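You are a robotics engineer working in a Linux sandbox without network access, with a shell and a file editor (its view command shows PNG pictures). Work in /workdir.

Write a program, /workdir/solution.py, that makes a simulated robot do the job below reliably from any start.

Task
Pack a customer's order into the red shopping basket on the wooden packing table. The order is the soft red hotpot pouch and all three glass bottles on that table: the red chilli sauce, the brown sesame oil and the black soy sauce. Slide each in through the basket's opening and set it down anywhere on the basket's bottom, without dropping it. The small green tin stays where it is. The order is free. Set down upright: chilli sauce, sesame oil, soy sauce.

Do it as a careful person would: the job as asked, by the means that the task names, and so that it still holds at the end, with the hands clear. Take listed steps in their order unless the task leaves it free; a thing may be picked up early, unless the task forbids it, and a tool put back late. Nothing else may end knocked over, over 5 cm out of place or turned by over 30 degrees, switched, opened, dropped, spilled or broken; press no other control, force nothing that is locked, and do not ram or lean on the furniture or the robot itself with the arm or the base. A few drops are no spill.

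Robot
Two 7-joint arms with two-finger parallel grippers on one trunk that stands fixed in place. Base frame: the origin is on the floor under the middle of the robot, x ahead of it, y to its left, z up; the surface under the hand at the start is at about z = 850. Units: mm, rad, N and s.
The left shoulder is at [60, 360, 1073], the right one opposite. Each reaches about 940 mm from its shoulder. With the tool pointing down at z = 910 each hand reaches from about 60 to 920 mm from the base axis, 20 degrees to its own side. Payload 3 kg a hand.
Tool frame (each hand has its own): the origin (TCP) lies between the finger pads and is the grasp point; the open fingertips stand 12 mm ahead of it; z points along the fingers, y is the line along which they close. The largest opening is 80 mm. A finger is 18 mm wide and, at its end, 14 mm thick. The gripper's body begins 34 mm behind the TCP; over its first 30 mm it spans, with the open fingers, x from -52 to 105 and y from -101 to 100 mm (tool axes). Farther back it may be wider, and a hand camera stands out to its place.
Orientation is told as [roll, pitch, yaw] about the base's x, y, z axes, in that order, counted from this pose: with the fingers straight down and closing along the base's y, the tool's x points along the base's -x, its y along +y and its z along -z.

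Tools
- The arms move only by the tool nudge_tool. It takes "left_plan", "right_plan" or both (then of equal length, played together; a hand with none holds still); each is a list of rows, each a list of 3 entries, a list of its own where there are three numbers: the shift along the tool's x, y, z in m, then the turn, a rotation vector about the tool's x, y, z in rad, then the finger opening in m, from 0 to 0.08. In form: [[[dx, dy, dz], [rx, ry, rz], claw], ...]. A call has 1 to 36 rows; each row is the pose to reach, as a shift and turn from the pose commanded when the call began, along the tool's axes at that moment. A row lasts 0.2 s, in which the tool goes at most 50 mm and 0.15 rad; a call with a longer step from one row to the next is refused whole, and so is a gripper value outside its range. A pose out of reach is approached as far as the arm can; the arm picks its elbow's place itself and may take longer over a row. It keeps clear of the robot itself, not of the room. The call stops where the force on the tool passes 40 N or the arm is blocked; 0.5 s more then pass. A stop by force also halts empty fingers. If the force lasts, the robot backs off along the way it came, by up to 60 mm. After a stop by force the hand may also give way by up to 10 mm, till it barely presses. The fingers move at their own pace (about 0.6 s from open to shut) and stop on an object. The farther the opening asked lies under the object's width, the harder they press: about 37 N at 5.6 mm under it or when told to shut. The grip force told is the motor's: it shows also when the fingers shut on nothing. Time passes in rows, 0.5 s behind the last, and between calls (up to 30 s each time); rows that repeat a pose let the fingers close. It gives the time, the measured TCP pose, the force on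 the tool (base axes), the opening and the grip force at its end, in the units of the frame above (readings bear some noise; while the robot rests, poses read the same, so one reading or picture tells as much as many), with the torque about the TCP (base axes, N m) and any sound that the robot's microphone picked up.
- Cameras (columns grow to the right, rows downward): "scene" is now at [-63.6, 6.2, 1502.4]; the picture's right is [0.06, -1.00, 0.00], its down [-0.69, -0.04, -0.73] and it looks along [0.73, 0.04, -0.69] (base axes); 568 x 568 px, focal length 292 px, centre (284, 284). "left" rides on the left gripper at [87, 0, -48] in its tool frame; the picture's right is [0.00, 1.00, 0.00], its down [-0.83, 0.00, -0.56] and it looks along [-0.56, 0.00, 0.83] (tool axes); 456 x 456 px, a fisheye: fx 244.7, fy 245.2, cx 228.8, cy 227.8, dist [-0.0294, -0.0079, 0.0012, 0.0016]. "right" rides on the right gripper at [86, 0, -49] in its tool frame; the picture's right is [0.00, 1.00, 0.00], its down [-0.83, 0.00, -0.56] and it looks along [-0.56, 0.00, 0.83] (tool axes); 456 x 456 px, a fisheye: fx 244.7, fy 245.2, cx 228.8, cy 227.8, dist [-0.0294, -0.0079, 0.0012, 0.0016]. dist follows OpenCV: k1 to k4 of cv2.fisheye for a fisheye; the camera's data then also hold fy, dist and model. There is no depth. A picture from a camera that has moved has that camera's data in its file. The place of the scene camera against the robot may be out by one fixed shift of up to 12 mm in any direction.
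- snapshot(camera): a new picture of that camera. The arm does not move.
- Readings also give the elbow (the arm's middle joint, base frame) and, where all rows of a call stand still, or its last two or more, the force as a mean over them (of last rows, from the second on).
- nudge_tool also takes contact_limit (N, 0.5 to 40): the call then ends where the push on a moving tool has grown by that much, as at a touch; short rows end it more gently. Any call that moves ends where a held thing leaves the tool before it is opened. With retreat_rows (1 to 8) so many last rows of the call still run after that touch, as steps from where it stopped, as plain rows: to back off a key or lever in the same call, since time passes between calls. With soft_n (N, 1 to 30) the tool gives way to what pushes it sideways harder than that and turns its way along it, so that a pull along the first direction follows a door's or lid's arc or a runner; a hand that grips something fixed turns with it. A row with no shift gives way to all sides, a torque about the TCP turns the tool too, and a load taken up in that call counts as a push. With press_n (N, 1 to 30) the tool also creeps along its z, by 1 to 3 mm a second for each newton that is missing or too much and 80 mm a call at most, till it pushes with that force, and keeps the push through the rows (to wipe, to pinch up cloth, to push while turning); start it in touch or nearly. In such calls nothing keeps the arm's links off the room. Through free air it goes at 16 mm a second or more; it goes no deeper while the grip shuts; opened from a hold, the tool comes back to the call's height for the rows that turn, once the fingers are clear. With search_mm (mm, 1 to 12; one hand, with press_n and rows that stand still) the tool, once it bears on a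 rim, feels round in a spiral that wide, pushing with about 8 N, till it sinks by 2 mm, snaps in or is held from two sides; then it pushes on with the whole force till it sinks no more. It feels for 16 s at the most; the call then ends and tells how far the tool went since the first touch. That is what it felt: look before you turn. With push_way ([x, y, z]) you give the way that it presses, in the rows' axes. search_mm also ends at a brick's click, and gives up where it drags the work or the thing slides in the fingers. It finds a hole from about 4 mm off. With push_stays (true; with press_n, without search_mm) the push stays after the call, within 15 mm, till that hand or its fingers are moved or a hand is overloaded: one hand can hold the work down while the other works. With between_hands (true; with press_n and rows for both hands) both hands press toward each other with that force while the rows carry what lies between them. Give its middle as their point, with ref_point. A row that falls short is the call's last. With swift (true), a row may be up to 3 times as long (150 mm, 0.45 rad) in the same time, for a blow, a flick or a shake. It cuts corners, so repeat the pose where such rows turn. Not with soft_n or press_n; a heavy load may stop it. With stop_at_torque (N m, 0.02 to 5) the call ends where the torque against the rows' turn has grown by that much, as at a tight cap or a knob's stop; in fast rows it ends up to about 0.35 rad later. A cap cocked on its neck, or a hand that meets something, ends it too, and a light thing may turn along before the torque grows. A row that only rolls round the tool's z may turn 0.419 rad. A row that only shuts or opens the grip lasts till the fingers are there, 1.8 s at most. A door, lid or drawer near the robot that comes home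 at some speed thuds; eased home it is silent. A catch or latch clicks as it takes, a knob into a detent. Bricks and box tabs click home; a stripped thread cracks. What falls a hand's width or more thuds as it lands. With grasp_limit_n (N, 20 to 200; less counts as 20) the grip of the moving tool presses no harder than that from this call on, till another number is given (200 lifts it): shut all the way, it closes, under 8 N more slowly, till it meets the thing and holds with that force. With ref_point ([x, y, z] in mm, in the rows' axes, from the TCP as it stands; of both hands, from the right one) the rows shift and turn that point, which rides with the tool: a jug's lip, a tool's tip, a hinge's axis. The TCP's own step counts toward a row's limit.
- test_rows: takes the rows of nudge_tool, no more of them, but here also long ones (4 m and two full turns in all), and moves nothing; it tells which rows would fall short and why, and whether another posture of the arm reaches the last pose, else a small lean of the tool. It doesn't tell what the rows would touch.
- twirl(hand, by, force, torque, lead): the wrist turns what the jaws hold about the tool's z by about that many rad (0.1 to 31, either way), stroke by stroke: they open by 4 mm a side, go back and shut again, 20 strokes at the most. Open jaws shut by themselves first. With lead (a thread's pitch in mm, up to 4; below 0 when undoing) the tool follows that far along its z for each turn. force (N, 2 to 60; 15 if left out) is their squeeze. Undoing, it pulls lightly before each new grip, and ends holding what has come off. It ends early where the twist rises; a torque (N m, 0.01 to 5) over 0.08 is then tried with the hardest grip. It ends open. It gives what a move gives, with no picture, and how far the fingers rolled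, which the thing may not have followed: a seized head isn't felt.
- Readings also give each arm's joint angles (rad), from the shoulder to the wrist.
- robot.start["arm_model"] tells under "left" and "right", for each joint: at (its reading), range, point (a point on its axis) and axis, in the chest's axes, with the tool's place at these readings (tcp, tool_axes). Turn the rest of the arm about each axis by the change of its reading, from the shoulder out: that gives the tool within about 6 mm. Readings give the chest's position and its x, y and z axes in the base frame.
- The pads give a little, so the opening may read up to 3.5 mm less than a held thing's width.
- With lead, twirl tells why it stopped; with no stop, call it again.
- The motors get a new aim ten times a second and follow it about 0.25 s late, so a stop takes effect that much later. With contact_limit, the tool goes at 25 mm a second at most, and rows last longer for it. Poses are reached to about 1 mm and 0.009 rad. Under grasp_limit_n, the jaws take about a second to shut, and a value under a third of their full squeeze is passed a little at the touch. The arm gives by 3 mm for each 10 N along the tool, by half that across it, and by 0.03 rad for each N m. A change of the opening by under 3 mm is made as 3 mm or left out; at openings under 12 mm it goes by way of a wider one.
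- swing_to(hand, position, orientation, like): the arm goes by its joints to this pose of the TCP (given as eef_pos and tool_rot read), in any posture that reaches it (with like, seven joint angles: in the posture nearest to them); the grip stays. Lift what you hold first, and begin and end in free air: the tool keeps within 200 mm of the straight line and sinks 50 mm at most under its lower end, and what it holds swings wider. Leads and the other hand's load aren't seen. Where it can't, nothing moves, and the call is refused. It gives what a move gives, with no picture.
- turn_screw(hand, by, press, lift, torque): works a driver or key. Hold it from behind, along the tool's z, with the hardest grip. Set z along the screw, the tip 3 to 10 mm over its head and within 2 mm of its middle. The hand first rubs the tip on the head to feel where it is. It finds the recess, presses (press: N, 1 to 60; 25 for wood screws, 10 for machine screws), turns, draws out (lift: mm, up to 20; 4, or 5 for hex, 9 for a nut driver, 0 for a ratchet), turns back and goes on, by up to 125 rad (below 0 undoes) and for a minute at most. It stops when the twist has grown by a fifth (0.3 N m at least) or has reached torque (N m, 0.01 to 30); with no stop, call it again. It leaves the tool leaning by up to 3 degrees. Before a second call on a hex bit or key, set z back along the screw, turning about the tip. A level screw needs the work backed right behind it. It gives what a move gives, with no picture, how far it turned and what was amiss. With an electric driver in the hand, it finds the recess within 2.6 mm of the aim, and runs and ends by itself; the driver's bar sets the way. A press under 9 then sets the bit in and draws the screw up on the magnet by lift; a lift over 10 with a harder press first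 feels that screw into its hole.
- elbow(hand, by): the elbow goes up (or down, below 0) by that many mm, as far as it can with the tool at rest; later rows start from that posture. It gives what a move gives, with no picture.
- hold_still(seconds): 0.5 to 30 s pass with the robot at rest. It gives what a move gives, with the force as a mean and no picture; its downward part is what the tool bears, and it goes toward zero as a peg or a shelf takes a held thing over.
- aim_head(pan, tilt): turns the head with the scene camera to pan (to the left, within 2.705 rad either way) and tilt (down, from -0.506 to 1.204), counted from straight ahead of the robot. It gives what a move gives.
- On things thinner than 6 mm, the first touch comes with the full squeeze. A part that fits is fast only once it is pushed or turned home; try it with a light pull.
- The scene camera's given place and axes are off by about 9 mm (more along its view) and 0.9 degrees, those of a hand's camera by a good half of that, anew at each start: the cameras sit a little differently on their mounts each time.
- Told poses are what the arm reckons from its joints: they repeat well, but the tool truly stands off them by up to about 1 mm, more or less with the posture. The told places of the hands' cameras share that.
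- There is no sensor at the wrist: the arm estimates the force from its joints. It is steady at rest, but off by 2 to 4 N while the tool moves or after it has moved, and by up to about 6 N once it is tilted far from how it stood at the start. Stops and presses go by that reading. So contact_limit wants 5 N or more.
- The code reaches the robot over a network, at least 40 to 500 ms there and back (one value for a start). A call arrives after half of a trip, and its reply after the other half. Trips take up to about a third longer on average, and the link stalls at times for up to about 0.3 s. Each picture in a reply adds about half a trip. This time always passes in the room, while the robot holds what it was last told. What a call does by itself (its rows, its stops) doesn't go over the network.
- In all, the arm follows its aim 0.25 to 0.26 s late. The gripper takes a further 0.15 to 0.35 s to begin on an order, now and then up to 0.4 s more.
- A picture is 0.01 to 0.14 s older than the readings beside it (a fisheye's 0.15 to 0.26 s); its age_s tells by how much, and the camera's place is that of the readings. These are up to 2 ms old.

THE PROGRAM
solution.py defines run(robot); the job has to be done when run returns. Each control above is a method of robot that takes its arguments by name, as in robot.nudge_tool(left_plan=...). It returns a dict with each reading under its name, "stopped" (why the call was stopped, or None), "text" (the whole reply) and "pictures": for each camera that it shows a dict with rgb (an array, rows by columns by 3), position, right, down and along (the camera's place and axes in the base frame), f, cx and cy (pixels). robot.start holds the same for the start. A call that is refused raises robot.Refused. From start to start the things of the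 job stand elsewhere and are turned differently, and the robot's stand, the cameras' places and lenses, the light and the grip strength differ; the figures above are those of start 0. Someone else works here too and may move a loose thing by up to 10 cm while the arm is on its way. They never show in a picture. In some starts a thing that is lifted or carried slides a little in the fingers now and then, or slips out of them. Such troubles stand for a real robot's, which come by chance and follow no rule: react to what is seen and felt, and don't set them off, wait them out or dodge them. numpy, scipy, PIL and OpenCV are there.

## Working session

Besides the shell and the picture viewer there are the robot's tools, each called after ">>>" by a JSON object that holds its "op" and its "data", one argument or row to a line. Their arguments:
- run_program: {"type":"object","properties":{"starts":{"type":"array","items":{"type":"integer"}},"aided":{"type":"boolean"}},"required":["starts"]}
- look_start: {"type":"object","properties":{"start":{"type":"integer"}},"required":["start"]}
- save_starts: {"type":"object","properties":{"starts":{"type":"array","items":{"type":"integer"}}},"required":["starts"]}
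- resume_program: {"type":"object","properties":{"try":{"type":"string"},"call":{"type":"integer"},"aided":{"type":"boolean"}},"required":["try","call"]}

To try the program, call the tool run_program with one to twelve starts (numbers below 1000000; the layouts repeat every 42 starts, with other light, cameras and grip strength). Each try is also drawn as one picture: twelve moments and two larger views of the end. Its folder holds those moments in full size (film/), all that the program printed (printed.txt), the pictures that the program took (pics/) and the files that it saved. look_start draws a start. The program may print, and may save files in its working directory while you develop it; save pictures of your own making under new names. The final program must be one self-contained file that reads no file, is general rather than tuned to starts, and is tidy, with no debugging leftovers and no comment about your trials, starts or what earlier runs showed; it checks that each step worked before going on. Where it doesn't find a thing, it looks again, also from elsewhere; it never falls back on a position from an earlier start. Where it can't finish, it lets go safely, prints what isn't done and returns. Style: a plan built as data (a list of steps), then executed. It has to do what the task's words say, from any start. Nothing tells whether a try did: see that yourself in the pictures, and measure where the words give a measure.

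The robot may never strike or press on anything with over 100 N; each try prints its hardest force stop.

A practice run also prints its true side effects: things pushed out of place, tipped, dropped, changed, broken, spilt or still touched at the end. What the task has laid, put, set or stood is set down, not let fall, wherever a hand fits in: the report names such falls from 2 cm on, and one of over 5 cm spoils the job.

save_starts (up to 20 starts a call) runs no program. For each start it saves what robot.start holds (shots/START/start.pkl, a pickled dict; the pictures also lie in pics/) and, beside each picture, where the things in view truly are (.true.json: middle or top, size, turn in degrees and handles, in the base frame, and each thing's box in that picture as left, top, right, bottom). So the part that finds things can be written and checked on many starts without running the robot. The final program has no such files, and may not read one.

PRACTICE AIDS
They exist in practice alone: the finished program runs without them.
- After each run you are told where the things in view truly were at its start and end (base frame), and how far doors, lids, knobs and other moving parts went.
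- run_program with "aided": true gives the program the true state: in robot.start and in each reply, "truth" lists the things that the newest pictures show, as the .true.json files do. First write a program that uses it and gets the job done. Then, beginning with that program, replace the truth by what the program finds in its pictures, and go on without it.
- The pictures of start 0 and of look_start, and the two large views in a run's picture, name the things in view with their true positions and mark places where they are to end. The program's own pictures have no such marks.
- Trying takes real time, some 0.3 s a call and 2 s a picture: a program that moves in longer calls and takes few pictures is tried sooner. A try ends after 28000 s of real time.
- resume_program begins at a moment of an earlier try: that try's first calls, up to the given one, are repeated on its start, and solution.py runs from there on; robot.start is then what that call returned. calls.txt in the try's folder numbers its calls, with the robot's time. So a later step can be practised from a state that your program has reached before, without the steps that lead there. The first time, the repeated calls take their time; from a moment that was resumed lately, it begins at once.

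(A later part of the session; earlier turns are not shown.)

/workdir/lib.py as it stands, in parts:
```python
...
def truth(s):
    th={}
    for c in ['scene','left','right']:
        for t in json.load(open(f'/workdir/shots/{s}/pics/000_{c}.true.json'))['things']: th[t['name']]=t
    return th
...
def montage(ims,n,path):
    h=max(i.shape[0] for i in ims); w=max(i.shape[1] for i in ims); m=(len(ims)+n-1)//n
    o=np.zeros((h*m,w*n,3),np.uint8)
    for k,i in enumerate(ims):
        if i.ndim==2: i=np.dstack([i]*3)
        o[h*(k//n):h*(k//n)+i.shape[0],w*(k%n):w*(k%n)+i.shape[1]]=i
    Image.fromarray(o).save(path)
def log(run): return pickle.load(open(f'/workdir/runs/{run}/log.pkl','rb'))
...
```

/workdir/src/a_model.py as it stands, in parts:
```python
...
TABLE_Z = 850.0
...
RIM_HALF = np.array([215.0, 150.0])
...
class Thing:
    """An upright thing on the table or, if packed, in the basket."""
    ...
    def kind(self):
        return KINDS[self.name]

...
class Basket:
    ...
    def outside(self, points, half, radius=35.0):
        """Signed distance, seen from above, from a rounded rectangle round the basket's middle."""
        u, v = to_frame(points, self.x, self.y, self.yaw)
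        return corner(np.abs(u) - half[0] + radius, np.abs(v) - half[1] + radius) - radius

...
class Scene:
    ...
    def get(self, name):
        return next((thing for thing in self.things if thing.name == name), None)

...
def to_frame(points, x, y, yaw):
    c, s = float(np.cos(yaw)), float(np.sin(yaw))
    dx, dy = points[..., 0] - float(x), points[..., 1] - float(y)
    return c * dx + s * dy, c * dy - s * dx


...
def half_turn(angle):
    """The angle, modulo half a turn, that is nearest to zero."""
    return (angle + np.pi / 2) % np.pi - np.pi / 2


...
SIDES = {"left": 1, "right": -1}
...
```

View /workdir/v/a.png

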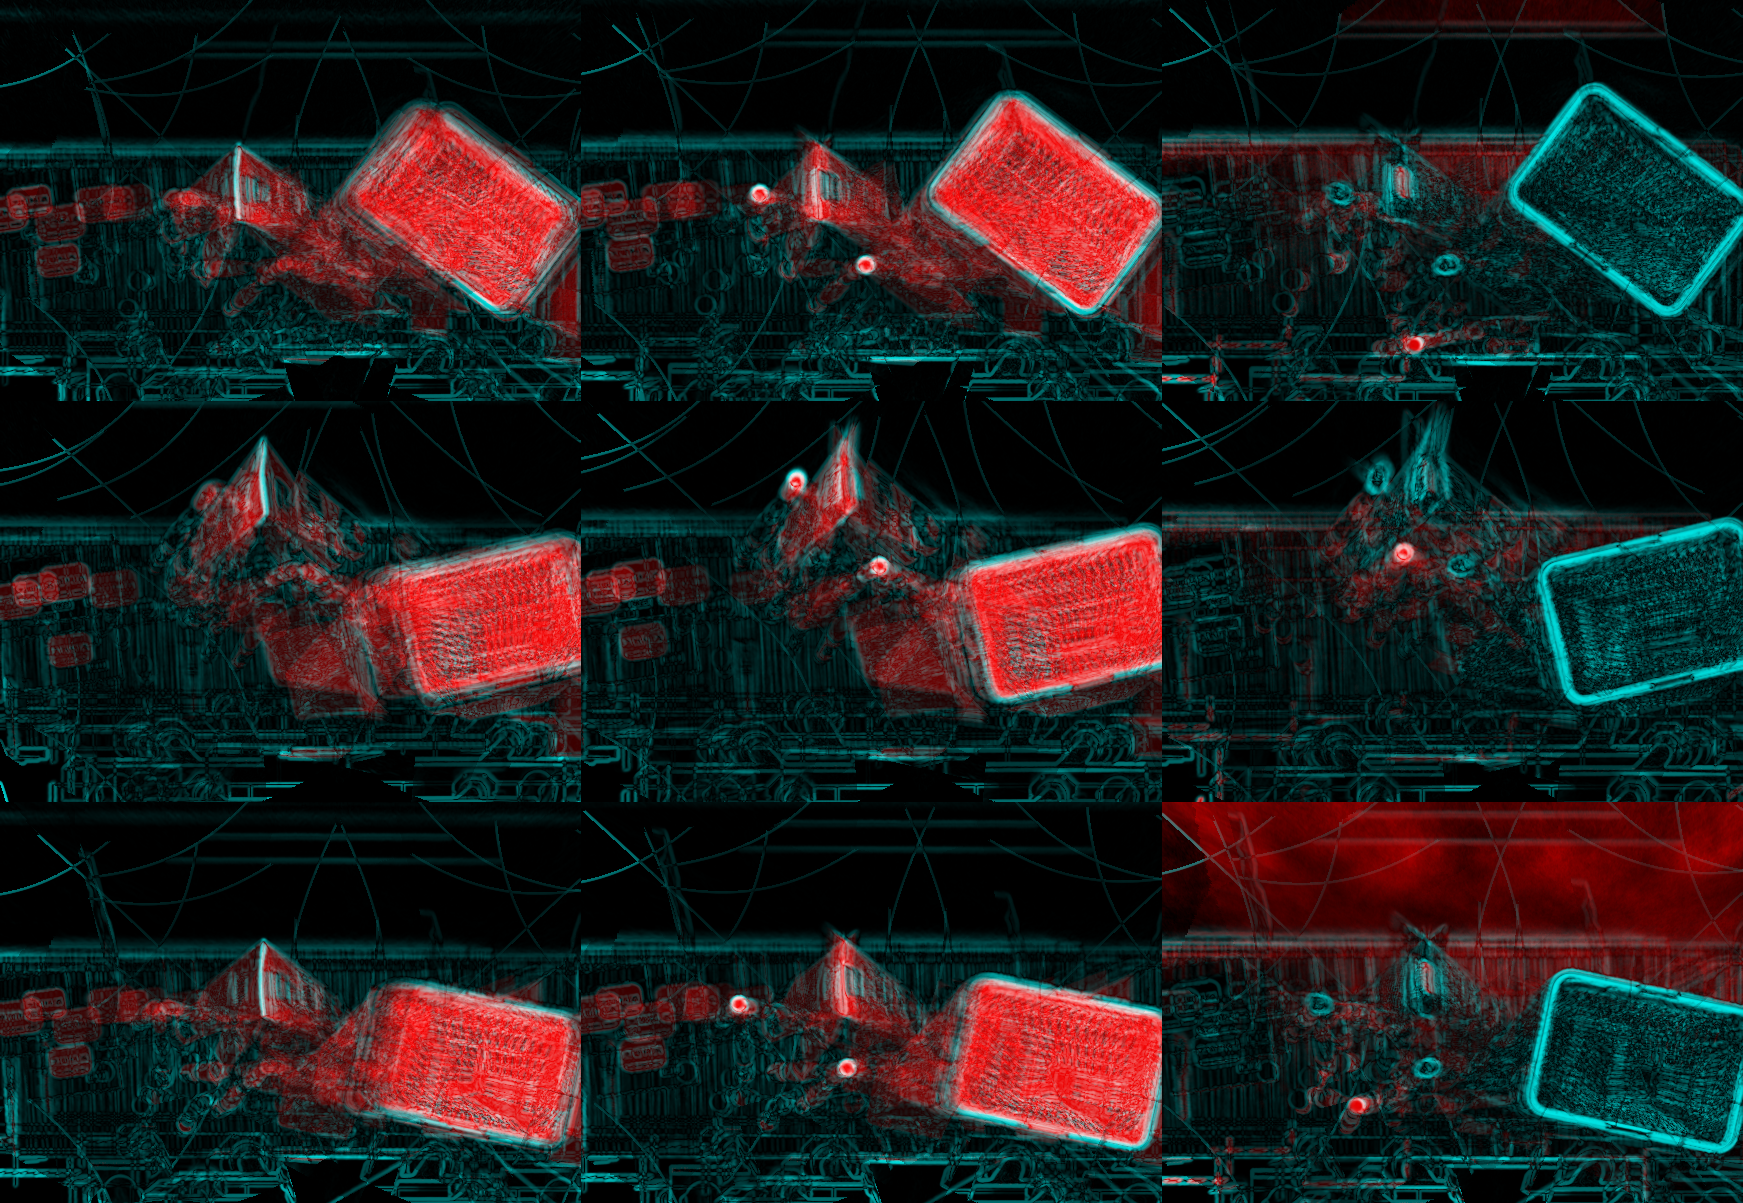

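```bash
cd /workdir && cp src/b_see.py src/b_see_old.py && cat > src/b_see.py <<'EOF'


# ------------------------------------------------------------------ the hand cameras

CAMERA_SPREAD = np.array([0.007, 0.007, 0.007, 3.5, 3.5, 3.5])     # of a camera's turn and shift on its mount
WOOD = np.array([0.30, 0.44])       # log red/green and log green/blue of the table in neutral light


class Camera:
    """What is learnt about a hand camera: its turn and shift on the mount, and its colour cast."""

    def __init__(self):
        self.mount, self.cast = np.zeros(6), np.zeros(2)


class View:
    """A picture of a hand camera."""

    def __init__(self, camera, picture):
        self.camera, self.picture = camera, picture
        self.rgb = np.ascontiguousarray(picture["rgb"])
        self.focal = np.array([picture["f"], picture["fy"]])
        self.centre = np.array([picture["cx"], picture["cy"]])
        rows, columns = np.indices(self.rgb.shape[:2])
        aside, down = np.abs(columns - self.centre[0]), rows - self.centre[1]
        hand = (down > 162 - 0.0011 * aside ** 2) | ((down > 45) & (aside > 72) & (aside < 95 + 0.95 * down))
        self.free = (~hand & (np.hypot(aside, down) < 240) & (np.maximum(aside, -down) < 221)).astype(np.uint8)

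    def frame(self):
        """The camera's position, and its axes as columns."""
        axes, mount = np.transpose([self.picture[key] for key in ("right", "down", "along")]), self.camera.mount
        return self.picture["position"] + axes @ mount[3:], axes @ Rotation.from_rotvec(mount[:3]).as_matrix()

    def stretch(self, angle):
        return 1 + angle ** 2 * np.polyval(np.flip(self.picture["dist"]), angle ** 2)

    def pixels(self, points):
        position, axes = self.frame()
        local = (points - position) @ axes
        aside = np.hypot(local[..., 0], local[..., 1]) + 1e-9
        angle = np.minimum(np.arctan2(aside, local[..., 2]), 1.5)
        pixels = self.centre + self.focal * local[..., :2] * (angle * self.stretch(angle) / aside)[..., None]
        return pixels.astype(np.float32)

    def bearings(self, pixels):
        """The directions of pixels in the camera's own axes."""
        flat = (pixels - self.centre) / self.focal
        radius = angle = np.linalg.norm(flat, axis=-1, keepdims=True) + 1e-9
        for _ in range(5):
            angle = radius / self.stretch(angle)
        return np.concatenate([flat * np.sin(angle) / radius, np.cos(angle)], axis=-1)

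    def sample(self, points):
        """The colours at a sheet of points (rows, columns, 3), and where the picture shows the room at all."""
        pixels = self.pixels(points)
        return (cv2.remap(self.rgb, pixels, None, cv2.INTER_LINEAR, borderMode=cv2.BORDER_REPLICATE),
                cv2.remap(self.free, pixels, None, cv2.INTER_NEAREST))

    def tones(self, rgb):
        """Log red/green, log green/blue and log brightness, without the colour cast."""
        logs, cast = np.log(rgb + np.float32(8)), self.camera.cast.astype(np.float32)
        return (logs[..., 0] - logs[..., 1] - cast[0], logs[..., 1] - logs[..., 2] - cast[1],
                np.log(rgb.mean(axis=-1, dtype=np.float32) + 8))


def sheet(centre, reach, step, level):
    """A level grid of points that reaches that far along x and y to both sides of the centre."""
    x, y = (middle + step * np.arange(-count, count + 1)
            for middle, count in zip(centre, np.ceil(np.broadcast_to(reach, 2) / step)))
    return np.stack(np.broadcast_arrays(x[:, None], y, level), axis=-1)


def marks(view):
    """Bearings and descriptors of marks in the picture, as they look from straight above."""
    position, _ = view.frame()
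    points = sheet(position[:2] + (120, 0), 520, 2, position[2] - 520)
    rgb, free = view.sample(points)
    sift = cv2.SIFT_create(1500, contrastThreshold=0.015, enable_precise_upscale=True)
    found, descriptors = sift.detectAndCompute(cv2.createCLAHE(2.0, (6, 6)).apply(rgb[..., 1].copy()),
                                               cv2.erode(free, np.ones((9, 9))))
    places = points[0, 0] + [(2 * mark.pt[1], 2 * mark.pt[0], 0) for mark in found]
    return view.bearings(view.pixels(places)), descriptors


def calibrate(views):
    """Correct the cameras' mounts so that rays to the same mark meet, and their casts by the table's wood."""
    cameras = list(dict.fromkeys(view.camera for view in views))
    found, pairs = [marks(view) for view in views], []
    for i, j in itertools.combinations(range(len(views)), 2):
        matches = [(a.queryIdx, a.trainIdx) for a, b in cv2.BFMatcher().knnMatch(found[i][1], found[j][1], 2)
                   if a.distance < 0.75 * b.distance]
        if matches:
            first, second = np.transpose(matches)
            pairs.append((i, j, found[i][0][first], found[j][0][second]))

    def misses(values):
        for camera, mount in zip(cameras, values.reshape(-1, 6)):
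            camera.mount = mount * CAMERA_SPREAD
        frames, angles = [view.frame() for view in views], []
        for i, j, first, second in pairs:
            base, first, second = frames[j][0] - frames[i][0], first @ frames[i][1].T, second @ frames[j][1].T
            across = np.cross(base, first), np.cross(base, second)
            angles.append(np.sum(across[0] * second, axis=1) / np.linalg.norm(np.hstack(across), axis=1))
        return np.concatenate(angles)

    values = np.zeros(6 * len(cameras))
    for gate in (0.04, 0.012, 0.005, 0.004):
        kept = np.abs(misses(values)) < gate
        values = least_squares(lambda v: np.r_[misses(v)[kept] * 3 / gate, 0.5 * v], values, loss="soft_l1").x
    table = sheet((720, 250), (220, 400), 10, TABLE_Z)
    for camera, mount in zip(cameras, values.reshape(-1, 6)):
        camera.mount, offsets = mount * CAMERA_SPREAD, []
        for view in views:
            if view.camera is camera:
                rgb, free = view.sample(table)
                offsets.append(np.transpose(view.tones(rgb[free > 0])[:2]) - WOOD)
        offsets = np.concatenate(offsets)
        camera.cast = camera.cast + np.median(offsets[(np.abs(offsets) < (0.28, 0.42)).all(axis=1)], axis=0)


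# ------------------------------------------------------------------ finding things

def ramp(values, low, high):
    return np.clip((values - low) / (high - low), 0, 1)


def likeness(colour, a, b, light):
    """How much the tones look like that colour, from 0 to 1."""
    hue, chroma = np.degrees(np.arctan2(b, a)), np.hypot(a, b)
    if colour == "red":
        return np.maximum(ramp(hue, 42, 30) * ramp(a, 0.3, 0.5), ramp(a, 0.55, 0.8))
    if colour == "yellow":
        return ramp(hue, 60, 70) * ramp(hue, 105, 92) * ramp(chroma, 0.25, 0.4)
    if colour == "grey":
        return ramp(chroma, 0.25, 0.12) * ramp(light, 4.0, 4.4)
    return ramp(a, 0.02, 0.18)


def rounded(half_length, half_width, radius):
    """Points (as complex numbers) on a rounded rectangle, and their outward normals."""
    bends = np.exp(2j * np.pi * (np.arange(256) + 0.5) / 256)
    corners = (half_length - radius) * np.sign(bends.real) + 1j * (half_width - radius) * np.sign(bends.imag)
    corners = np.append(corners + radius * bends, corners[0] + radius * bends[0])
    run = np.r_[0, np.cumsum(np.abs(np.diff(corners)))]
    points = np.interp(np.arange(0, run[-1], 0.5), run, corners)
    return points, -1j * np.exp(1j * np.angle(np.roll(points, -1) - np.roll(points, 1)))


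@dataclass(frozen=True, eq=False)
class Face:
    """What a level top looks like from above: an outline with its normals, and points of one colour."""
    outline: np.ndarray
    normals: np.ndarray
    colour: str
    fill: np.ndarray
    turns: bool = False

    def stencil(self, yaw, step):
        """Weights for the layers of top_view that add up to 1 where the face is seen perfectly."""
        size = int(np.ceil(self.size / step))
        stencil, turn = np.zeros((2 * size + 1, 2 * size + 1, 4), np.float32), np.exp(1j * yaw)
        directions = (self.normals * turn) ** 2
        for layer, points, weights in ((0, self.outline, directions.real), (1, self.outline, directions.imag),
                                       (2, self.fill, 1.0), (3, self.outline, 1.0)):
            cells = points * turn / step + size * (1 + 1j) + (0.5 + 0.5j)
            np.add.at(stencil, (cells.real.astype(int), cells.imag.astype(int), layer), weights / len(points))
        return stencil

    @property
    def size(self):
        return np.abs(np.r_[self.outline, self.fill]).max() + 1


def disc(radius, colour):
    outline, normals = rounded(radius, radius, radius)
    return Face(outline, normals, colour, np.outer((0.3, 0.55, 0.8), outline).ravel())


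def top_view(views, points, colour):
    """What the views agree on at a level sheet of points: edge directions, the colour, and being in view."""
    step, total = points[0, 1, 1] - points[0, 0, 1], 0
    for view in views:
        rgb, free = view.sample(points)
        a, b, light = view.tones(rgb)
        along, across = np.gradient(cv2.GaussianBlur(np.dstack([a, 0.5 * b, 0.6 * light]), (0, 0), 0.8), axis=(0, 1))
        strength = (along ** 2 + across ** 2).sum(axis=2) + np.float32(FAINT * step) ** 2
        layers = [(along ** 2 - across ** 2).sum(axis=2) / strength, 2 * (along * across).sum(axis=2) / strength,
                  likeness(colour, a, b, light), np.ones_like(a)]
        total = total + free[..., None] * np.dstack(layers)
    return total / (total[..., 3:] + np.float32(0.04 * len(views)))


FAINT = 0.03
EOF
cat > ds.py <<'EOF'
import sys,time,os
os.environ['OMP_NUM_THREADS']=os.environ['OPENBLAS_NUM_THREADS']='1'
from lib import truth,start,pickle,montage,glob,Image,log
exec(open('src/a_model.py').read()+open('src/b_see.py').read())
cv2.setNumThreads(1)
np.set_printoptions(precision=2,suppress=True,linewidth=170)
NAMES={'chilli sauce':'chilli sauce bottle','soy sauce':'soy sauce bottle','sesame oil':'sesame oil bottle','pouch':'hotpot base pouch','tin':'mint tin'}
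BACK={5:1030,6:1080,8:980,9:1030,10:980,11:1030,14:980,15:980,16:980,17:1030,0:1030,4:1030,25:1030,26:1030,29:1030}
def true_scene(s):
    th=truth(s); b=th['shopping basket']
    return Scene(BACK.get(s,1030),Basket(*b['centre'][:2],np.radians(b['yaw'])),tuple(Thing(n,*th[t]['centre'][:2],np.radians(th[t]['yaw']) if n=='pouch' else 0.) for n,t in NAMES.items()))
RUNS=['010_start%d'%s for s in (5,6,8,9,10,11,14,15,16,17)]+['007_start%d'%s for s in (0,4,25,26,29)]
def pics(run):
    st,l=log(run)
    if run.startswith('007'): return [(h,r['pictures'][h]) for t,r in l if t=='snap' for h in r['pictures'] if h!='scene']
    return [(k['camera'],r['pictures'][k['camera']]) for n,k,r in l if n=='snapshot' and k['camera']!='scene']
def cams(run):
    C={h:Camera() for h in SIDES}; f=f'runs/{run}/cal.pkl'
    if not os.path.exists(f):
        P=pics(run); calibrate([View(C[h],p) for h,p in (P if run[2]=='7' else P[:12])]); pickle.dump({h:(c.mount,c.cast) for h,c in C.items()},open(f,'wb'))
    for h,(m,c) in pickle.load(open(f,'rb')).items(): C[h].mount,C[h].cast=m,c
    return C
def views(run,sel=slice(0,12)):
    C=cams(run); return [View(C[h],p) for h,p in pics(run)[sel]]
def num(run): return int(run.split('start')[1])
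def paint(M):
    e=np.hypot(M[...,0],M[...,1]); return (np.clip(np.dstack([M[...,2],e,e]),0,1)*255).astype(np.uint8)[::-1,::-1]
if __name__=='__main__':
    old=pickle.load(open('cal.pkl','rb'))
    for run in RUNS:
        C=cams(run); print(run,*[(C[h].mount-old[run][h])*[1e3,1e3,1e3,1,1,1] for h in SIDES],C['left'].cast,C['right'].cast)
EOF
python3 ds.py
cat > e2.py <<'EOF'
from ds import *
# mean appearance of each thing in its own frame, over all runs
def local(V,x,y,yaw,z,reach,colour):
    P=sheet((0,0),reach,1.,z); c,s=np.cos(yaw),np.sin(yaw)
    class W(View):
        def pixels(self,p): return View.pixels(self,np.stack([x+c*p[...,0]-s*p[...,1],y+s*p[...,0]+c*p[...,1],p[...,2]],-1))
    return top_view([W(v.camera,v.picture) for v in V],P,colour)
acc={}
for run in RUNS:
    V=views(run); sc=true_scene(num(run)); b=sc.basket; p=sc.get('pouch')
    for z in (1080,1084,1088): acc.setdefault(('b',z),[]).append(local(V,b.x,b.y,b.yaw,z,(170,235)[::-1],'red'))
    for z in (1116,1120,1124): acc.setdefault(('p',z),[]).append(local(V,p.x,p.y,p.yaw,z,(100,40),'red'))
    for n,c in (('chilli sauce','red'),('sesame oil','yellow'),('tin','grey')):
        t=sc.get(n)
        for dz in (-3,0,3): acc.setdefault((n,dz),[]).append(local(V,t.x,t.y,0,850+t.kind.height+dz,45,c))
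M={k:np.mean(v,0) for k,v in acc.items()}; pickle.dump((M,acc),open('mean.pkl','wb'))
for k,m in M.items():
    r,c=m.shape[0]//2,m.shape[1]//2
    if k[0]=='b': print(k,'u',(100*m[r+195:r+222,c-60:c+60,0].mean(1)).astype(int),'\n   v',(-100*m[r+100:r+160,c+130:c+157,0].mean(0)).astype(int))
    elif k[0]=='p': print(k,[(int(u),int(np.argmin(m[r+u,:,0])-c),round(float(-m[r+u,:,0].min()),2)) for u in (-84,-80,-76,-70,-40,0,40,70,76,80,84)])
    else:
        o,n=rounded(10,10,10); print(k,[(R,round(float(np.mean(ndimage.map_coordinates(m[...,0],[r+R*n.real,c+R*n.imag])*(n*n).real+ndimage.map_coordinates(m[...,1],[r+R*n.real,c+R*n.imag])*(n*n).imag)),2)) for R in (range(13,21) if k[0]!='tin' else range(26,34))])
ims=[paint(M['b',1084])]+[cv2.resize(paint(M[k]),None,fx=f,fy=f) for k,f in ((('p',1120),2.3),(('chilli sauce',0),3.7),(('sesame oil',0),3.7),(('tin',0),3.7))]
montage(ims,5,'v/a.png')
EOF
python3 e2.py
```

```text
010_start5 [-0.06  0.64  0.27 -0.41 -0.05 -0.09] [-0.09  0.69  0.09 -0.34  0.03 -0.1 ] [0.03 0.05] [-0.01 -0.  ]
010_start6 [ 0.31 -0.51  0.1   0.62  0.5   0.14] [ 2.57 -2.58  0.08  2.27  2.36  0.08] [-0.03 -0.09] [-0.03 -0.13]
010_start8 [-0.42  0.17  0.12 -0.19 -0.39 -0.09] [-0.1   0.69 -0.3  -0.2   0.01 -0.44] [-0.02  0.05] [-0.01  0.  ]
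010_start9 [ 1.19  0.3   0.07 -0.2   0.82  0.11] [-0.48  0.02 -0.34 -0.06 -0.27 -0.34] [-0.01 -0.05] [-0.03 -0.06]
010_start10 [ 0.79 -0.74 -0.13  0.64  0.39  0.9 ] [ 0.5  -0.16  0.72  0.19  0.36  0.38] [0.06 0.01] [ 0.01 -0.03]
010_start11 [ 0.58 -0.18 -0.12  0.12  0.59  0.24] [-0.55  0.99  0.01 -0.77 -0.08 -0.01] [0.01 0.04] [0.02 0.  ]
010_start14 [-0.34  1.17  0.07 -0.98 -0.28 -0.68] [-1.05 -2.05 -0.29  1.45 -0.73 -0.39] [0.03 0.07] [0.09 0.04]
010_start15 [ 0.34 -0.12  0.02  0.03  0.23  0.1 ] [-0.22  0.08 -0.15 -0.19 -0.2   0.12] [0.09 0.22] [0.11 0.2 ]
010_start16 [ 0.08  0.82 -0.07 -0.63 -0.09 -0.13] [-0.18 -0.19  0.3  -0.04  0.07 -0.13] [-0.07 -0.05] [-0.1  -0.12]
010_start17 [-0.12  0.64 -0.14 -0.56 -0.12 -0.34] [-0.88 -0.82 -0.23  0.35 -0.44 -0.68] [-0.02  0.02] [0.01 0.01]
007_start0 [-0.06  0.19 -0.17 -0.09  0.02  0.24] [ 0.15 -0.12 -0.32  0.12  0.12  0.2 ] [0.01 0.06] [0.02 0.02]
007_start4 [ 0.16 -0.03 -0.11  0.03  0.12  0.23] [-0.16 -0.05 -0.47  0.09 -0.05 -0.26] [0.04 0.09] [0.03 0.06]
007_start25 [-0.15 -0.22 -0.28  0.22 -0.05 -0.09] [ 0.02  0.25  0.08 -0.21  0.05 -0.05] [-0.02 -0.04] [-0.03 -0.09]
007_start26 [-0.02  0.53  0.35 -0.48  0.03 -0.33] [ 0.42 -0.43 -0.34  0.62  0.19  0.05] [-0.   -0.03] [-0.05 -0.09]
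007_start29 [-0.39  0.09 -0.08 -0.05 -0.28 -0.17] [ 0.85 -0.6  -0.01  0.42  0.55 -0.07] [0.02 0.05] [0.05 0.04]
('b', 1080) u [48 54 60 64 64 64 65 68 69 71 73 71 71 70 71 72 72 70 69 68 64 60 57 52 47 42 38] 
   v [33 41 50 59 64 68 70 73 75 76 78 78 78 77 78 78 77 74 70 66 61 56 50 43 37 33 28]
('b', 1084) u [45 49 53 59 64 68 71 74 77 79 80 78 71 62 57 62 67 69 69 66 64 61 55 47 40 35 29] 
   v [34 38 46 53 60 66 72 77 80 83 83 82 78 72 70 70 71 72 71 68 62 52 43 35 28 23 18]
('b', 1088) u [48 50 52 57 63 67 72 75 75 75 72 69 65 60 56 60 63 66 67 65 59 49 38 31 26 23 20] 
   v [37 41 45 51 58 65 70 73 75 76 77 76 74 70 69 68 68 68 66 60 52 43 33 25 19 17 15]
('p', 1116) [(-84, 4, 0.15), (-80, 25, 0.08), (-76, 10, 0.17), (-70, 7, 0.53), (-40, 9, 0.67), (0, 10, 0.77), (40, 11, 0.68), (70, 9, 0.55), (76, 10, 0.19), (80, -5, 0.02), (84, 6, 0.02)]
('p', 1120) [(-84, 6, 0.13), (-80, 17, 0.08), (-76, 6, 0.31), (-70, 4, 0.68), (-40, 7, 0.74), (0, 10, 0.82), (40, 9, 0.75), (70, 6, 0.43), (76, 9, 0.12), (80, 15, 0.02), (84, 14, 0.03)]
('p', 1124) [(-84, 4, 0.16), (-80, 7, 0.12), (-76, 5, 0.36), (-70, 6, 0.5), (-40, 8, 0.63), (0, 9, 0.63), (40, 7, 0.65), (70, 5, 0.3), (76, 8, 0.05), (80, 14, 0.04), (84, 4, 0.05)]
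('chilli sauce', -3) [(13, 0.56), (14, 0.62), (15, 0.67), (16, 0.66), (17, 0.61), (18, 0.52), (19, 0.41), (20, 0.29)]
('chilli sauce', 0) [(13, 0.61), (14, 0.62), (15, 0.6), (16, 0.59), (17, 0.55), (18, 0.47), (19, 0.35), (20, 0.23)]
('chilli sauce', 3) [(13, 0.55), (14, 0.57), (15, 0.56), (16, 0.51), (17, 0.43), (18, 0.33), (19, 0.24), (20, 0.18)]
('sesame oil', -3) [(13, 0.43), (14, 0.49), (15, 0.52), (16, 0.51), (17, 0.47), (18, 0.4), (19, 0.31), (20, 0.23)]
('sesame oil', 0) [(13, 0.45), (14, 0.47), (15, 0.48), (16, 0.48), (17, 0.45), (18, 0.38), (19, 0.3), (20, 0.21)]
('sesame oil', 3) [(13, 0.42), (14, 0.44), (15, 0.43), (16, 0.41), (17, 0.36), (18, 0.3), (19, 0.24), (20, 0.19)]
('tin', -3) [(26, 0.15), (27, 0.25), (28, 0.37), (29, 0.47), (30, 0.54), (31, 0.56), (32, 0.55), (33, 0.5)]
('tin', 0) [(26, 0.13), (27, 0.23), (28, 0.35), (29, 0.47), (30, 0.54), (31, 0.57), (32, 0.55), (33, 0.5)]
('tin', 3) [(26, 0.15), (27, 0.23), (28, 0.32), (29, 0.42), (30, 0.49), (31, 0.52), (32, 0.5), (33, 0.45)]
```

View /workdir/v/a.png

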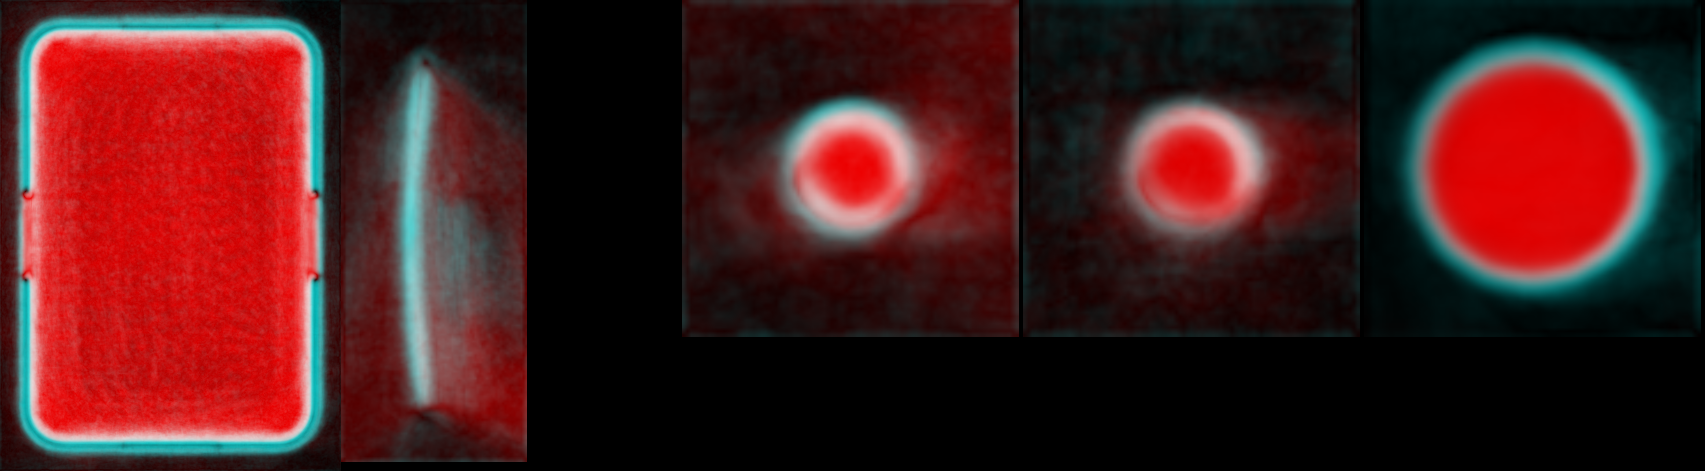

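```bash
cd /workdir && python3 - <<'EOF'
s=open('src/b_see.py').read()
s=s[:s.index('def rounded(')]+'''def rounded(half_length, half_width, radius):
    """Points on a rounded rectangle and their normals, as complex numbers."""
    bends = np.exp(2j * np.pi * (np.arange(257) + 0.5) / 256)
    corners = (half_length - radius) * np.sign(bends.real) + 1j * (half_width - radius) * np.sign(bends.imag)
    corners = corners + radius * bends
    run = np.r_[0, np.cumsum(np.abs(np.diff(corners)))]
    points = np.interp(np.arange(0, run[-1], 0.5), run, corners)
    return points, 1j * np.exp(1j * np.angle(np.roll(points, -1) - np.roll(points, 1)))


@dataclass(frozen=True, eq=False)
class Top:
    """What the top of a thing looks like from above: an outline with its normals, and points of one colour."""
    outline: np.ndarray
    normals: np.ndarray
    colour: str
    fill: np.ndarray
    period: float = 0.0     # the turn after which it looks the same again; 0 if it is round

    @property
    def size(self):
        return np.abs(np.r_[self.outline, self.fill]).max() + 1

    def scores(self, layers, step, yaw):
        """How well the top fits the layers of a top_view at each place, from 0 to 1."""
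        size, turn = int(np.ceil(self.size / step)), np.exp(1j * yaw)

        def mean(layer, points, weights=1.0):
            stencil = np.zeros((2 * size + 1, 2 * size + 1), np.float32)
            cells = points * turn / step + (size + 0.5) * (1 + 1j)
            np.add.at(stencil, (cells.real.astype(int), cells.imag.astype(int)), weights / len(points))
            return cv2.matchTemplate(layers[layer], stencil, cv2.TM_CCORR)

        directions = (self.normals * turn) ** 2
        edges = mean(0, self.outline, directions.real) + mean(1, self.outline, directions.imag)
        return edges * mean(2, self.fill) / np.maximum(mean(3, self.outline), 0.6) ** 2


def disc_top(radius, colour):
    outline, normals = rounded(radius, radius, radius)
    return Top(outline, normals, colour, np.outer((0.3, 0.55, 0.8), outline).ravel())


def pouch_top():
    """The sealed edge, which bows towards the pouch's back. An edge that runs on past its ends counts against it."""
    along = np.arange(-100, 100.1, 0.5)
    outline = along + 1j * (10 - along ** 2 / 1100)
    sides = outline[np.abs(along) < 50]
    return Top(outline, np.where(np.abs(along) < 77, 1j, 1), "red", np.r_[sides + 5j, sides - 5j], 2 * np.pi)


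def basket_top():
    outline, normals = np.hstack([rounded(*(RIM_HALF - inset), 44 - inset) for inset in (3, 11)])
    return Top(outline, normals, "red", rounded(*(RIM_HALF - 24), 25)[0], np.pi)


RED_CAP, BASKET_TOP = disc_top(15.5, "red"), basket_top()
TOPS = {"pouch": pouch_top(), "chilli sauce": RED_CAP, "soy sauce": RED_CAP,
        "sesame oil": disc_top(15.5, "yellow"), "tin": disc_top(31, "grey")}
FAINT = 0.03


def top_view(views, points, colour):
    """What the views agree on at a level sheet of points: edge directions, the colour, and being in view."""
    step, total = points[0, 1, 1] - points[0, 0, 1], 0
    for view in views:
        rgb, free = view.sample(points)
        a, b, light = view.tones(rgb)
        along, across = np.gradient(cv2.GaussianBlur(np.dstack([a, 0.5 * b, 0.6 * light]), (0, 0), 0.8), axis=(0, 1))
        strength = (along ** 2 + across ** 2).sum(axis=2) + np.float32(FAINT * step) ** 2
        layers = [(along ** 2 - across ** 2).sum(axis=2) / strength, 2 * (along * across).sum(axis=2) / strength,
                  likeness(colour, a, b, light), np.ones_like(a)]
        total = total + free * np.array(layers)
    return total / (total[3] + np.float32(0.04 * len(views)))


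def match(views, top, level, centre, reach, step, yaws, allowed=None):
    """The best fit of a top near a centre: its score, its x and y, and its yaw."""
    places = sheet(centre, reach, step, level)
    border = np.ceil(top.size / step)
    layers = top_view(views, sheet(centre, (np.ceil(np.divide(reach, step)) + border - 0.5) * step, step, level),
                      top.colour)
    mask, best = allowed(places) if allowed else 1, (-1.0, centre, 0.0)
    for yaw in yaws:
        scores = top.scores(layers, step, yaw) * mask
        if scores.max() > best[0]:
            best = scores.max(), places.reshape(-1, 3)[scores.argmax(), :2], yaw
    return best
'''
open('src/b_see.py','w').write(s)
EOF
cat > e3.py <<'EOF'
from ds import *
def find(V,top,level,centre,reach,allowed=None,step=2.5):
    yaws=np.arange(0,top.period+1e-3,1.6*step/top.size) if top.period else [0]
    s0,xy,yaw=match(V,top,level,centre,reach,step,yaws,allowed)
    return match(V,top,level,xy,2*step+3,1.,yaw+np.arange(-5,6)/top.size if top.period else [0],allowed)+(s0,)
for run in RUNS[int(sys.argv[1])::2]:
    V=views(run); sc=true_scene(num(run)); t0=time.time()
    P=sheet((1030,400),(250,300),2,850); w=top_view(V,P,'wood')[2].mean(1); d=-ndimage.gaussian_filter1d(w,2,order=1); back=P[d.argmax(),0,0]
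    o='%2d back %+.0f'%(num(run),back-sc.back)
    C,R=(back-300,150),(290,620)
    s,xy,yaw,s0=find(V,BASKET_TOP,1082,(back-300,0),(200,500),step=5); b=sc.basket
    o+=' |B %.2f %.2f %+.0f %+.0f %+.1f'%(s0,s,*(xy-(b.x,b.y)),np.degrees(half_turn(yaw-b.yaw)))
    for n in ('pouch','chilli sauce','soy sauce','sesame oil','tin'):
        t=sc.get(n); top=TOPS[n]; lv=850+t.kind.height-2*(n not in('pouch','tin'))
        s,xy,yaw,s0=find(V,top,lv,t.xy,25)
        o+=' |%s %.2f %.2f %+.0f %+.0f'%(n[:3],s0,s,*(xy-t.xy))+(' %+.0f'%np.degrees((yaw-t.yaw+np.pi)%(2*np.pi)-np.pi) if n=='pouch' else '')
        if n=='soy sauce': continue
        same=[x for x in sc.things if TOPS[x.name] is top]
        s,xy,yaw,s0=find(V,top,lv,C,R,lambda p:np.all([np.linalg.norm(p[...,:2]-x.xy,axis=-1)>(100 if n=='pouch' else 40) for x in same],0)&(np.abs(b.outside(p,RIM_HALF-7))>25))
        o+=' (%.2f %.2f)'%(s0,s)
    print(o,'%.0fs'%(time.time()-t0),flush=True)
EOF
python3 e3.py 0 > p0.txt & python3 e3.py 1 > p1.txt; wait; cat p0.txt p1.txt
```

```text
 5 back +0 |B 0.70 0.76 -1 +1 -0.1 |pou 0.27 0.28 -4 -1 -0 (0.28 0.26) |chi 0.69 0.75 -1 +0 (0.20 0.16) |soy 0.67 0.74 -2 +0 |ses 0.39 0.57 -2 +1 (0.06 0.06) |tin 0.64 0.71 +0 +0 (0.04 0.04) 6s
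 8 back +0 |B 0.69 0.75 +1 +0 +0.5 |pou 0.32 0.31 -4 -5 +2 (0.31 0.32) |chi 0.70 0.77 -2 +0 (0.16 0.14) |soy 0.67 0.75 -1 -1 |ses 0.43 0.52 -2 -1 (0.12 0.11) |tin 0.63 0.70 +0 -1 (0.05 0.05) 6s
10 back +2 |B 0.65 0.70 -1 -1 +0.2 |pou 0.27 0.27 -2 -4 +1 (0.31 0.28) |chi 0.64 0.72 +1 -2 (0.23 0.21) |soy 0.65 0.73 -1 -1 |ses 0.50 0.56 +0 -1 (0.11 0.11) |tin 0.41 0.47 +1 -1 (0.04 0.04) 6s
14 back +4 |B 0.67 0.73 +5 -1 -0.4 |pou 0.32 0.33 +12 +10 -174 (0.31 0.33) |chi 0.63 0.77 +1 +1 (0.17 0.18) |soy 0.64 0.71 +0 +0 |ses 0.57 0.68 +1 +1 (0.06 0.05) |tin 0.53 0.62 +2 +2 (0.04 0.04) 6s
16 back +2 |B 0.64 0.72 -2 +0 -0.1 |pou 0.31 0.33 -4 +1 +0 (0.29 0.29) |chi 0.62 0.67 +0 +1 (0.20 0.20) |soy 0.69 0.76 -1 +0 |ses 0.48 0.58 +0 +0 (0.10 0.09) |tin 0.47 0.53 +1 +0 (0.04 0.04) 6s
 0 back +0 |B 0.70 0.72 +1 -1 +0.0 |pou 0.54 0.48 +16 -1 -179 (0.33 0.28) |chi 0.65 0.71 -1 +1 (0.19 0.16) |soy 0.69 0.74 -2 +0 |ses 0.39 0.53 -2 +0 (0.22 0.23) |tin 0.63 0.70 +0 +0 (0.06 0.06) 6s
25 back +2 |B 0.66 0.76 +1 +1 +0.0 |pou 0.28 0.29 -6 -1 +1 (0.28 0.29) |chi 0.50 0.60 -1 +0 (0.18 0.18) |soy 0.62 0.68 -2 -1 |ses 0.26 0.40 -1 +0 (0.05 0.05) |tin 0.32 0.38 +0 -1 (0.04 0.04) 6s
29 back +0 |B 0.63 0.70 -1 +1 -0.6 |pou 0.20 0.22 -6 +0 +1 (0.34 0.34) |chi 0.59 0.68 -1 +0 (0.17 0.18) |soy 0.63 0.68 -2 -1 |ses 0.25 0.36 -1 +0 (0.05 0.06) |tin 0.33 0.36 +0 +0 (0.02 0.03) 6s
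 6 back +0 |B 0.65 0.70 +0 -2 +0.1 |pou 0.25 0.26 -6 -2 +1 (0.28 0.25) |chi 0.59 0.69 -0 +0 (0.18 0.18) |soy 0.67 0.71 -2 +0 |ses 0.28 0.41 -2 +0 (0.06 0.06) |tin 0.41 0.46 -1 -1 (0.02 0.02) 6s
 9 back +2 |B 0.66 0.68 -2 -3 +0.6 |pou 0.34 0.33 -2 +1 +2 (0.35 0.32) |chi 0.64 0.71 -1 -1 (0.17 0.19) |soy 0.70 0.74 -1 -1 |ses 0.69 0.73 -0 +0 (0.08 0.09) |tin 0.57 0.63 +0 -1 (0.06 0.06) 6s
11 back +50 |B 0.65 0.73 -3 -1 -0.3 |pou 0.30 0.31 -16 +1 +1 (0.29 0.30) |chi 0.63 0.71 -2 +0 (0.17 0.14) |soy 0.68 0.76 -2 -1 |ses 0.55 0.66 +0 +0 (0.09 0.10) |tin 0.58 0.66 +0 -1 (0.03 0.04) 6s
15 back +2 |B 0.68 0.76 -1 +0 -0.5 |pou 0.29 0.29 -2 -0 +1 (0.33 0.33) |chi 0.70 0.79 -1 +0 (0.22 0.23) |soy 0.72 0.82 -1 -1 |ses 0.48 0.64 +0 +1 (0.10 0.10) |tin 0.65 0.72 +1 +0 (0.04 0.05) 6s
17 back -2 |B 0.65 0.74 +0 -2 +0.3 |pou 0.19 0.19 -9 -2 +0 (0.37 0.36) |chi 0.66 0.78 -1 +0 (0.19 0.16) |soy 0.62 0.70 -4 -1 |ses 0.46 0.61 -2 -1 (0.10 0.11) |tin 0.48 0.56 -2 -2 (0.03 0.04) 6s
 4 back +2 |B 0.70 0.74 -2 -1 +0.2 |pou 0.30 0.30 -14 +1 +1 (0.37 0.37) |chi 0.68 0.74 -1 +0 (0.17 0.19) |soy 0.68 0.72 +0 +0 |ses 0.58 0.64 -2 +1 (0.05 0.05) |tin 0.54 0.60 +0 +0 (0.04 0.04) 6s
26 back +0 |B 0.68 0.76 -1 -2 +0.2 |pou 0.32 0.33 -2 -1 +0 (0.27 0.28) |chi 0.57 0.68 -1 +1 (0.18 0.20) |soy 0.60 0.68 -1 +1 |ses 0.51 0.62 -1 +1 (0.10 0.10) |tin 0.45 0.50 +0 +1 (0.06 0.07) 6s
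```

```bash
cd /workdir && python3 - <<'EOF'
s=open('src/b_see.py').read()
s=s.replace('''    period: float = 0.0     # the turn after which it looks the same again; 0 if it is round
''','''    period: float = 0.0     # the turn after which it looks the same again; 0 if it is round
    share: float = 1.0      # of those points that should show the colour
''')
s=s.replace('''        return edges * mean(2, self.fill) / np.maximum(mean(3, self.outline), 0.6) ** 2
''','''        seen = np.maximum(mean(3, self.outline), 0.6)
        return edges / seen * np.minimum(mean(2, self.fill) / seen / self.share, 1)
''')
s=s.replace('''np.r_[sides + 5j, sides - 5j], 2 * np.pi)''','''np.r_[sides + 5j, sides - 5j], 2 * np.pi, 0.3)''')
open('src/b_see.py','w').write(s)
EOF
cat > e3.py <<'EOF'
from ds import *
def find(V,top,level,centre,reach,allowed=None,step=2.5):
    yaws=np.arange(0,top.period+1e-3,1.6*step/top.size) if top.period else [0]
    s0,xy,yaw=match(V,top,level,centre,reach,step,yaws,allowed)
    return match(V,top,level,xy,2*step+3,1.,yaw+np.arange(-5,6)/top.size if top.period else [0],allowed)+(s0,)
if __name__=='__main__':
  for run in RUNS[int(sys.argv[1])::2]:
    V=views(run); sc=true_scene(num(run)); t0=time.time(); back=sc.back; b=sc.basket
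    o='%2d'%(num(run)); C,R=(back-300,150),(290,620)
    n='pouch'; t=sc.get(n); top=TOPS[n]
    for lv in (1117,1120):
        s,xy,yaw,s0=find(V,top,lv,t.xy,25)
        o+=' |%s %.2f %.2f %+.0f %+.0f'%(n[:3],s0,s,*to_frame(xy,t.x,t.y,t.yaw))+(' %+.0f'%np.degrees((yaw-t.yaw+np.pi)%(2*np.pi)-np.pi))
    s,xy,yaw,s0=find(V,top,lv,C,R,lambda p:(np.linalg.norm(p[...,:2]-t.xy,axis=-1)>100)&(np.abs(b.outside(p,RIM_HALF-7))>25))
    o+=' (%.2f %.2f %s %.0f)'%(s0,s,xy,b.outside(xy,RIM_HALF))
    for n in ('chilli sauce','soy sauce','sesame oil'):
        t=sc.get(n); o+=' |'
        for dz in (-4,0): s,xy,yaw,s0=find(V,TOPS[n],850+t.kind.height+dz,t.xy,10); o+=' %+.0f %+.0f,'%(*(xy-t.xy),)
    print(o,'%.0fs'%(time.time()-t0),flush=True)
EOF
python3 e3.py 0 > p0.txt & python3 e3.py 1 > p1.txt; wait; cat p0.txt p1.txt
```

```text
 5 |pou 0.55 0.54 +2 -1 -1 |pou 0.58 0.61 +3 +1 -0 (0.44 0.46 [ 832. -140.] -47) | +0 +1, +0 -1, | +0 +1, +1 -1, | -2 +1, -2 +0, 4s
 8 |pou 0.55 0.49 +0 -1 +3 |pou 0.57 0.56 -2 -2 -1 (0.42 0.44 [ 722.5 -381.5] -60) | +0 +0, -2 +0, | +0 -1, -2 -1, | -2 -1, -2 -1, 4s
10 |pou 0.62 0.63 -2 -2 +0 |pou 0.61 0.60 -2 -2 +0 (0.40 0.38 [ 600.5 -410.5] -49) | +0 -1, +1 -2, | +0 -1, -2 +0, | +0 -1, +2 -2, 4s
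14 |pou 0.57 0.59 -1 +4 +0 |pou 0.55 0.60 +0 +3 -0 (0.48 0.50 [795.5  -5.5] -40) | +1 +2, +1 +0, | +1 +0, -1 -1, | +1 +1, +0 +0, 4s
16 |pou 0.61 0.63 -0 +1 +1 |pou 0.64 0.66 -2 +1 +0 (0.37 0.37 [ 801. -413.] -65) | +0 +0, -1 +1, | -1 +0, -1 +0, | +0 +1, -1 -1, 4s
 0 |pou 0.68 0.70 -1 +3 -1 |pou 0.66 0.69 -0 +1 -0 (0.42 0.41 [ 822. -304.] -54) | +0 +1, +1 +0, | +0 +1, -2 +0, | -2 +1, -1 +0, 4s
25 |pou 0.60 0.62 -7 -1 +2 |pou 0.61 0.63 -3 -1 +0 (0.39 0.42 [922.5 -53. ] -33) | +0 +0, +0 -2, | +0 +0, -2 -1, | -1 +0, -1 +0, 4s
29 |pou 0.55 0.59 +0 +0 +2 |pou 0.51 0.55 -6 +0 +1 (0.51 0.53 [860.   67.5] -48) | +0 +0, -1 +1, | -1 +0, -5 -2, | -1 +2, -1 +0, 4s
 6 |pou 0.61 0.63 -0 -1 +2 |pou 0.62 0.66 +6 +1 -0 (0.40 0.40 [807.5  36. ] -43) | +0 +0, -2 +0, | -1 +1, -4 -1, | -1 +2, -2 -1, 4s
 9 |pou 0.48 0.47 -1 -5 +1 |pou 0.53 0.53 -2 -1 -2 (0.46 0.45 [ 815.  -305.5] -49) | +0 -1, -2 -1, | +0 +1, -2 -1, | +0 +0, -4 -1, 4s
11 |pou 0.57 0.57 -6 +0 +1 |pou 0.60 0.62 -7 +0 +1 (0.40 0.42 [ 893.5 -271.5] -68) | -1 +0, -2 +1, | -1 +0, -2 -2, | +1 +0, +0 +1, 4s
15 |pou 0.58 0.57 -1 +0 +1 |pou 0.62 0.65 -2 -1 +1 (0.46 0.46 [ 678.  -383.5] -36) | +0 +0, +1 -2, | +0 +0, -2 -1, | +0 +1, -1 +0, 4s
17 |pou 0.60 0.62 -2 +0 +1 |pou 0.58 0.59 -8 -2 +0 (0.44 0.44 [ 643.5 -406.5] -33) | -1 +0, +0 -2, | -2 -1, -4 +0, | -2 +0, -2 +0, 4s
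 4 |pou 0.59 0.58 +1 -5 +1 |pou 0.64 0.66 -6 -1 +0 (0.46 0.42 [ 787.5 -362.5] -57) | +0 +0, -2 +0, | +2 +0, -2 +0, | +0 +0, -2 +1, 4s
26 |pou 0.56 0.57 +0 +0 -1 |pou 0.57 0.60 -2 -1 +0 (0.44 0.45 [ 795. -446.] -45) | +0 +2, +0 -1, | -1 +0, +1 -1, | +0 +0, -1 +1, 4s
```

```bash
cd /workdir && cat > e4.py <<'EOF'
from e3 import *
def ptop(fl,w,ends=100):
    along = np.arange(-77, 77.1, 0.5); e=along + 1j * (10 - along ** 2 / 1100); ex=np.arange(2,ends-77,0.5)
    pts=[e,e+fl*1j,e-fl*1j,e[0]-ex,e[-1]+ex]; ws=[1,-w,-w,-1,-1]
    W=np.concatenate([np.full(len(p),float(k)) for p,k in zip(pts,ws)]); W*=len(W)/len(e)
    sides=e[50:-50]
    return Top(np.concatenate(pts),np.sqrt(-W+0j),'red',np.r_[sides + 5j, sides - 5j],2*np.pi,.3)
if __name__=='__main__':
  for run in RUNS[int(sys.argv[1])::2]:
    V=views(run); sc=true_scene(num(run)); t0=time.time(); back=sc.back; b=sc.basket
    o='%2d'%(num(run)); C,R=(back-300,150),(290,620)
    n='pouch'; t=sc.get(n); lv=1118
    for top in (ptop(9,.5),ptop(13,.5),ptop(11,.3)):
        s,xy,yaw,s0=find(V,top,lv,t.xy,25)
        o+=' | %.2f %.2f %+.0f %+.0f'%(s0,s,*to_frame(xy,t.x,t.y,t.yaw))+(' %+.0f'%np.degrees((yaw-t.yaw+np.pi)%(2*np.pi)-np.pi))
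        s,xy,yaw,s0=find(V,top,lv,C,R,lambda p:(np.linalg.norm(p[...,:2]-t.xy,axis=-1)>100)&(np.abs(b.outside(p,RIM_HALF-7))>25))
        o+=' (%.2f %.2f %.0f)'%(s0,s,b.outside(xy,RIM_HALF))
    print(o,'%.0fs'%(time.time()-t0),flush=True)
EOF
python3 e4.py 0 > p0.txt & python3 e4.py 1 > p1.txt; wait; cat p0.txt p1.txt
```

```text
 5 | 0.48 0.54 +6 +1 -1 (0.29 0.30 -90) | 0.57 0.57 +6 +1 -1 (0.31 0.32 -44) | 0.62 0.62 +6 +1 -1 (0.34 0.36 -46) 10s
 8 | 0.41 0.40 +4 +0 +2 (0.31 0.27 -135) | 0.52 0.53 +4 +0 +2 (0.32 0.27 154) | 0.58 0.56 -6 -3 +0 (0.31 0.32 -37) 10s
10 | 0.52 0.58 -2 -2 +0 (0.33 0.26 -41) | 0.62 0.63 -4 -1 -1 (0.35 0.28 -44) | 0.66 0.68 -2 -2 -0 (0.38 0.32 -42) 10s
14 | 0.44 0.52 +3 +3 +0 (0.30 0.35 148) | 0.57 0.58 +2 +3 +1 (0.35 0.39 147) | 0.60 0.66 +5 +4 +0 (0.39 0.43 -37) 10s
16 | 0.51 0.52 -3 +1 -1 (0.43 0.46 -54) | 0.55 0.54 +2 +1 +1 (0.40 0.40 -73) | 0.63 0.64 -1 +1 +0 (0.40 0.39 -55) 10s
 0 | 0.52 0.63 +2 +5 +1 (0.31 0.28 -55) | 0.60 0.65 -1 +5 -2 (0.31 0.26 -56) | 0.68 0.75 -0 +4 -2 (0.39 0.35 -55) 10s
25 | 0.51 0.56 -6 -1 +0 (0.27 0.28 -64) | 0.68 0.69 -8 +0 -0 (0.28 0.24 42) | 0.69 0.72 -6 +0 +1 (0.33 0.32 -42) 10s
29 | 0.46 0.51 +0 +0 +2 (0.29 0.31 -126) | 0.47 0.52 -6 +0 -1 (0.32 0.30 78) | 0.56 0.61 -6 -1 +2 (0.36 0.38 -46) 10s
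 6 | 0.46 0.55 +6 +1 +0 (0.28 0.30 -104) | 0.58 0.63 +5 +0 +0 (0.28 0.31 -104) | 0.65 0.69 +5 +0 +0 (0.35 0.37 -39) 10s
 9 | 0.37 0.35 -8 -0 +1 (0.40 0.33 -80) | 0.49 0.45 +0 -6 +0 (0.33 0.27 -80) | 0.52 0.49 -2 -4 +1 (0.37 0.32 -48) 11s
11 | 0.50 0.57 -8 +0 -1 (0.34 0.36 -65) | 0.58 0.59 -8 +0 -1 (0.31 0.31 -97) | 0.64 0.68 -8 +1 +0 (0.29 0.29 -65) 10s
15 | 0.51 0.56 -6 -1 +1 (0.35 0.36 -136) | 0.65 0.64 -6 +0 -0 (0.35 0.37 -32) | 0.67 0.69 -6 -1 +0 (0.41 0.41 -37) 10s
17 | 0.46 0.55 -8 -0 -1 (0.30 0.28 -62) | 0.56 0.60 -9 -2 -1 (0.36 0.37 -44) | 0.63 0.66 -9 -0 -1 (0.40 0.40 -47) 10s
 4 | 0.41 0.43 -2 -2 -0 (0.28 0.31 -81) | 0.59 0.62 -6 -3 +2 (0.27 0.22 -61) | 0.62 0.64 -3 -2 +0 (0.32 0.33 -57) 10s
26 | 0.43 0.52 +3 +0 -3 (0.33 0.33 34) | 0.55 0.60 +5 -2 -1 (0.33 0.31 32) | 0.59 0.62 -6 +1 -1 (0.37 0.36 32) 10s
```

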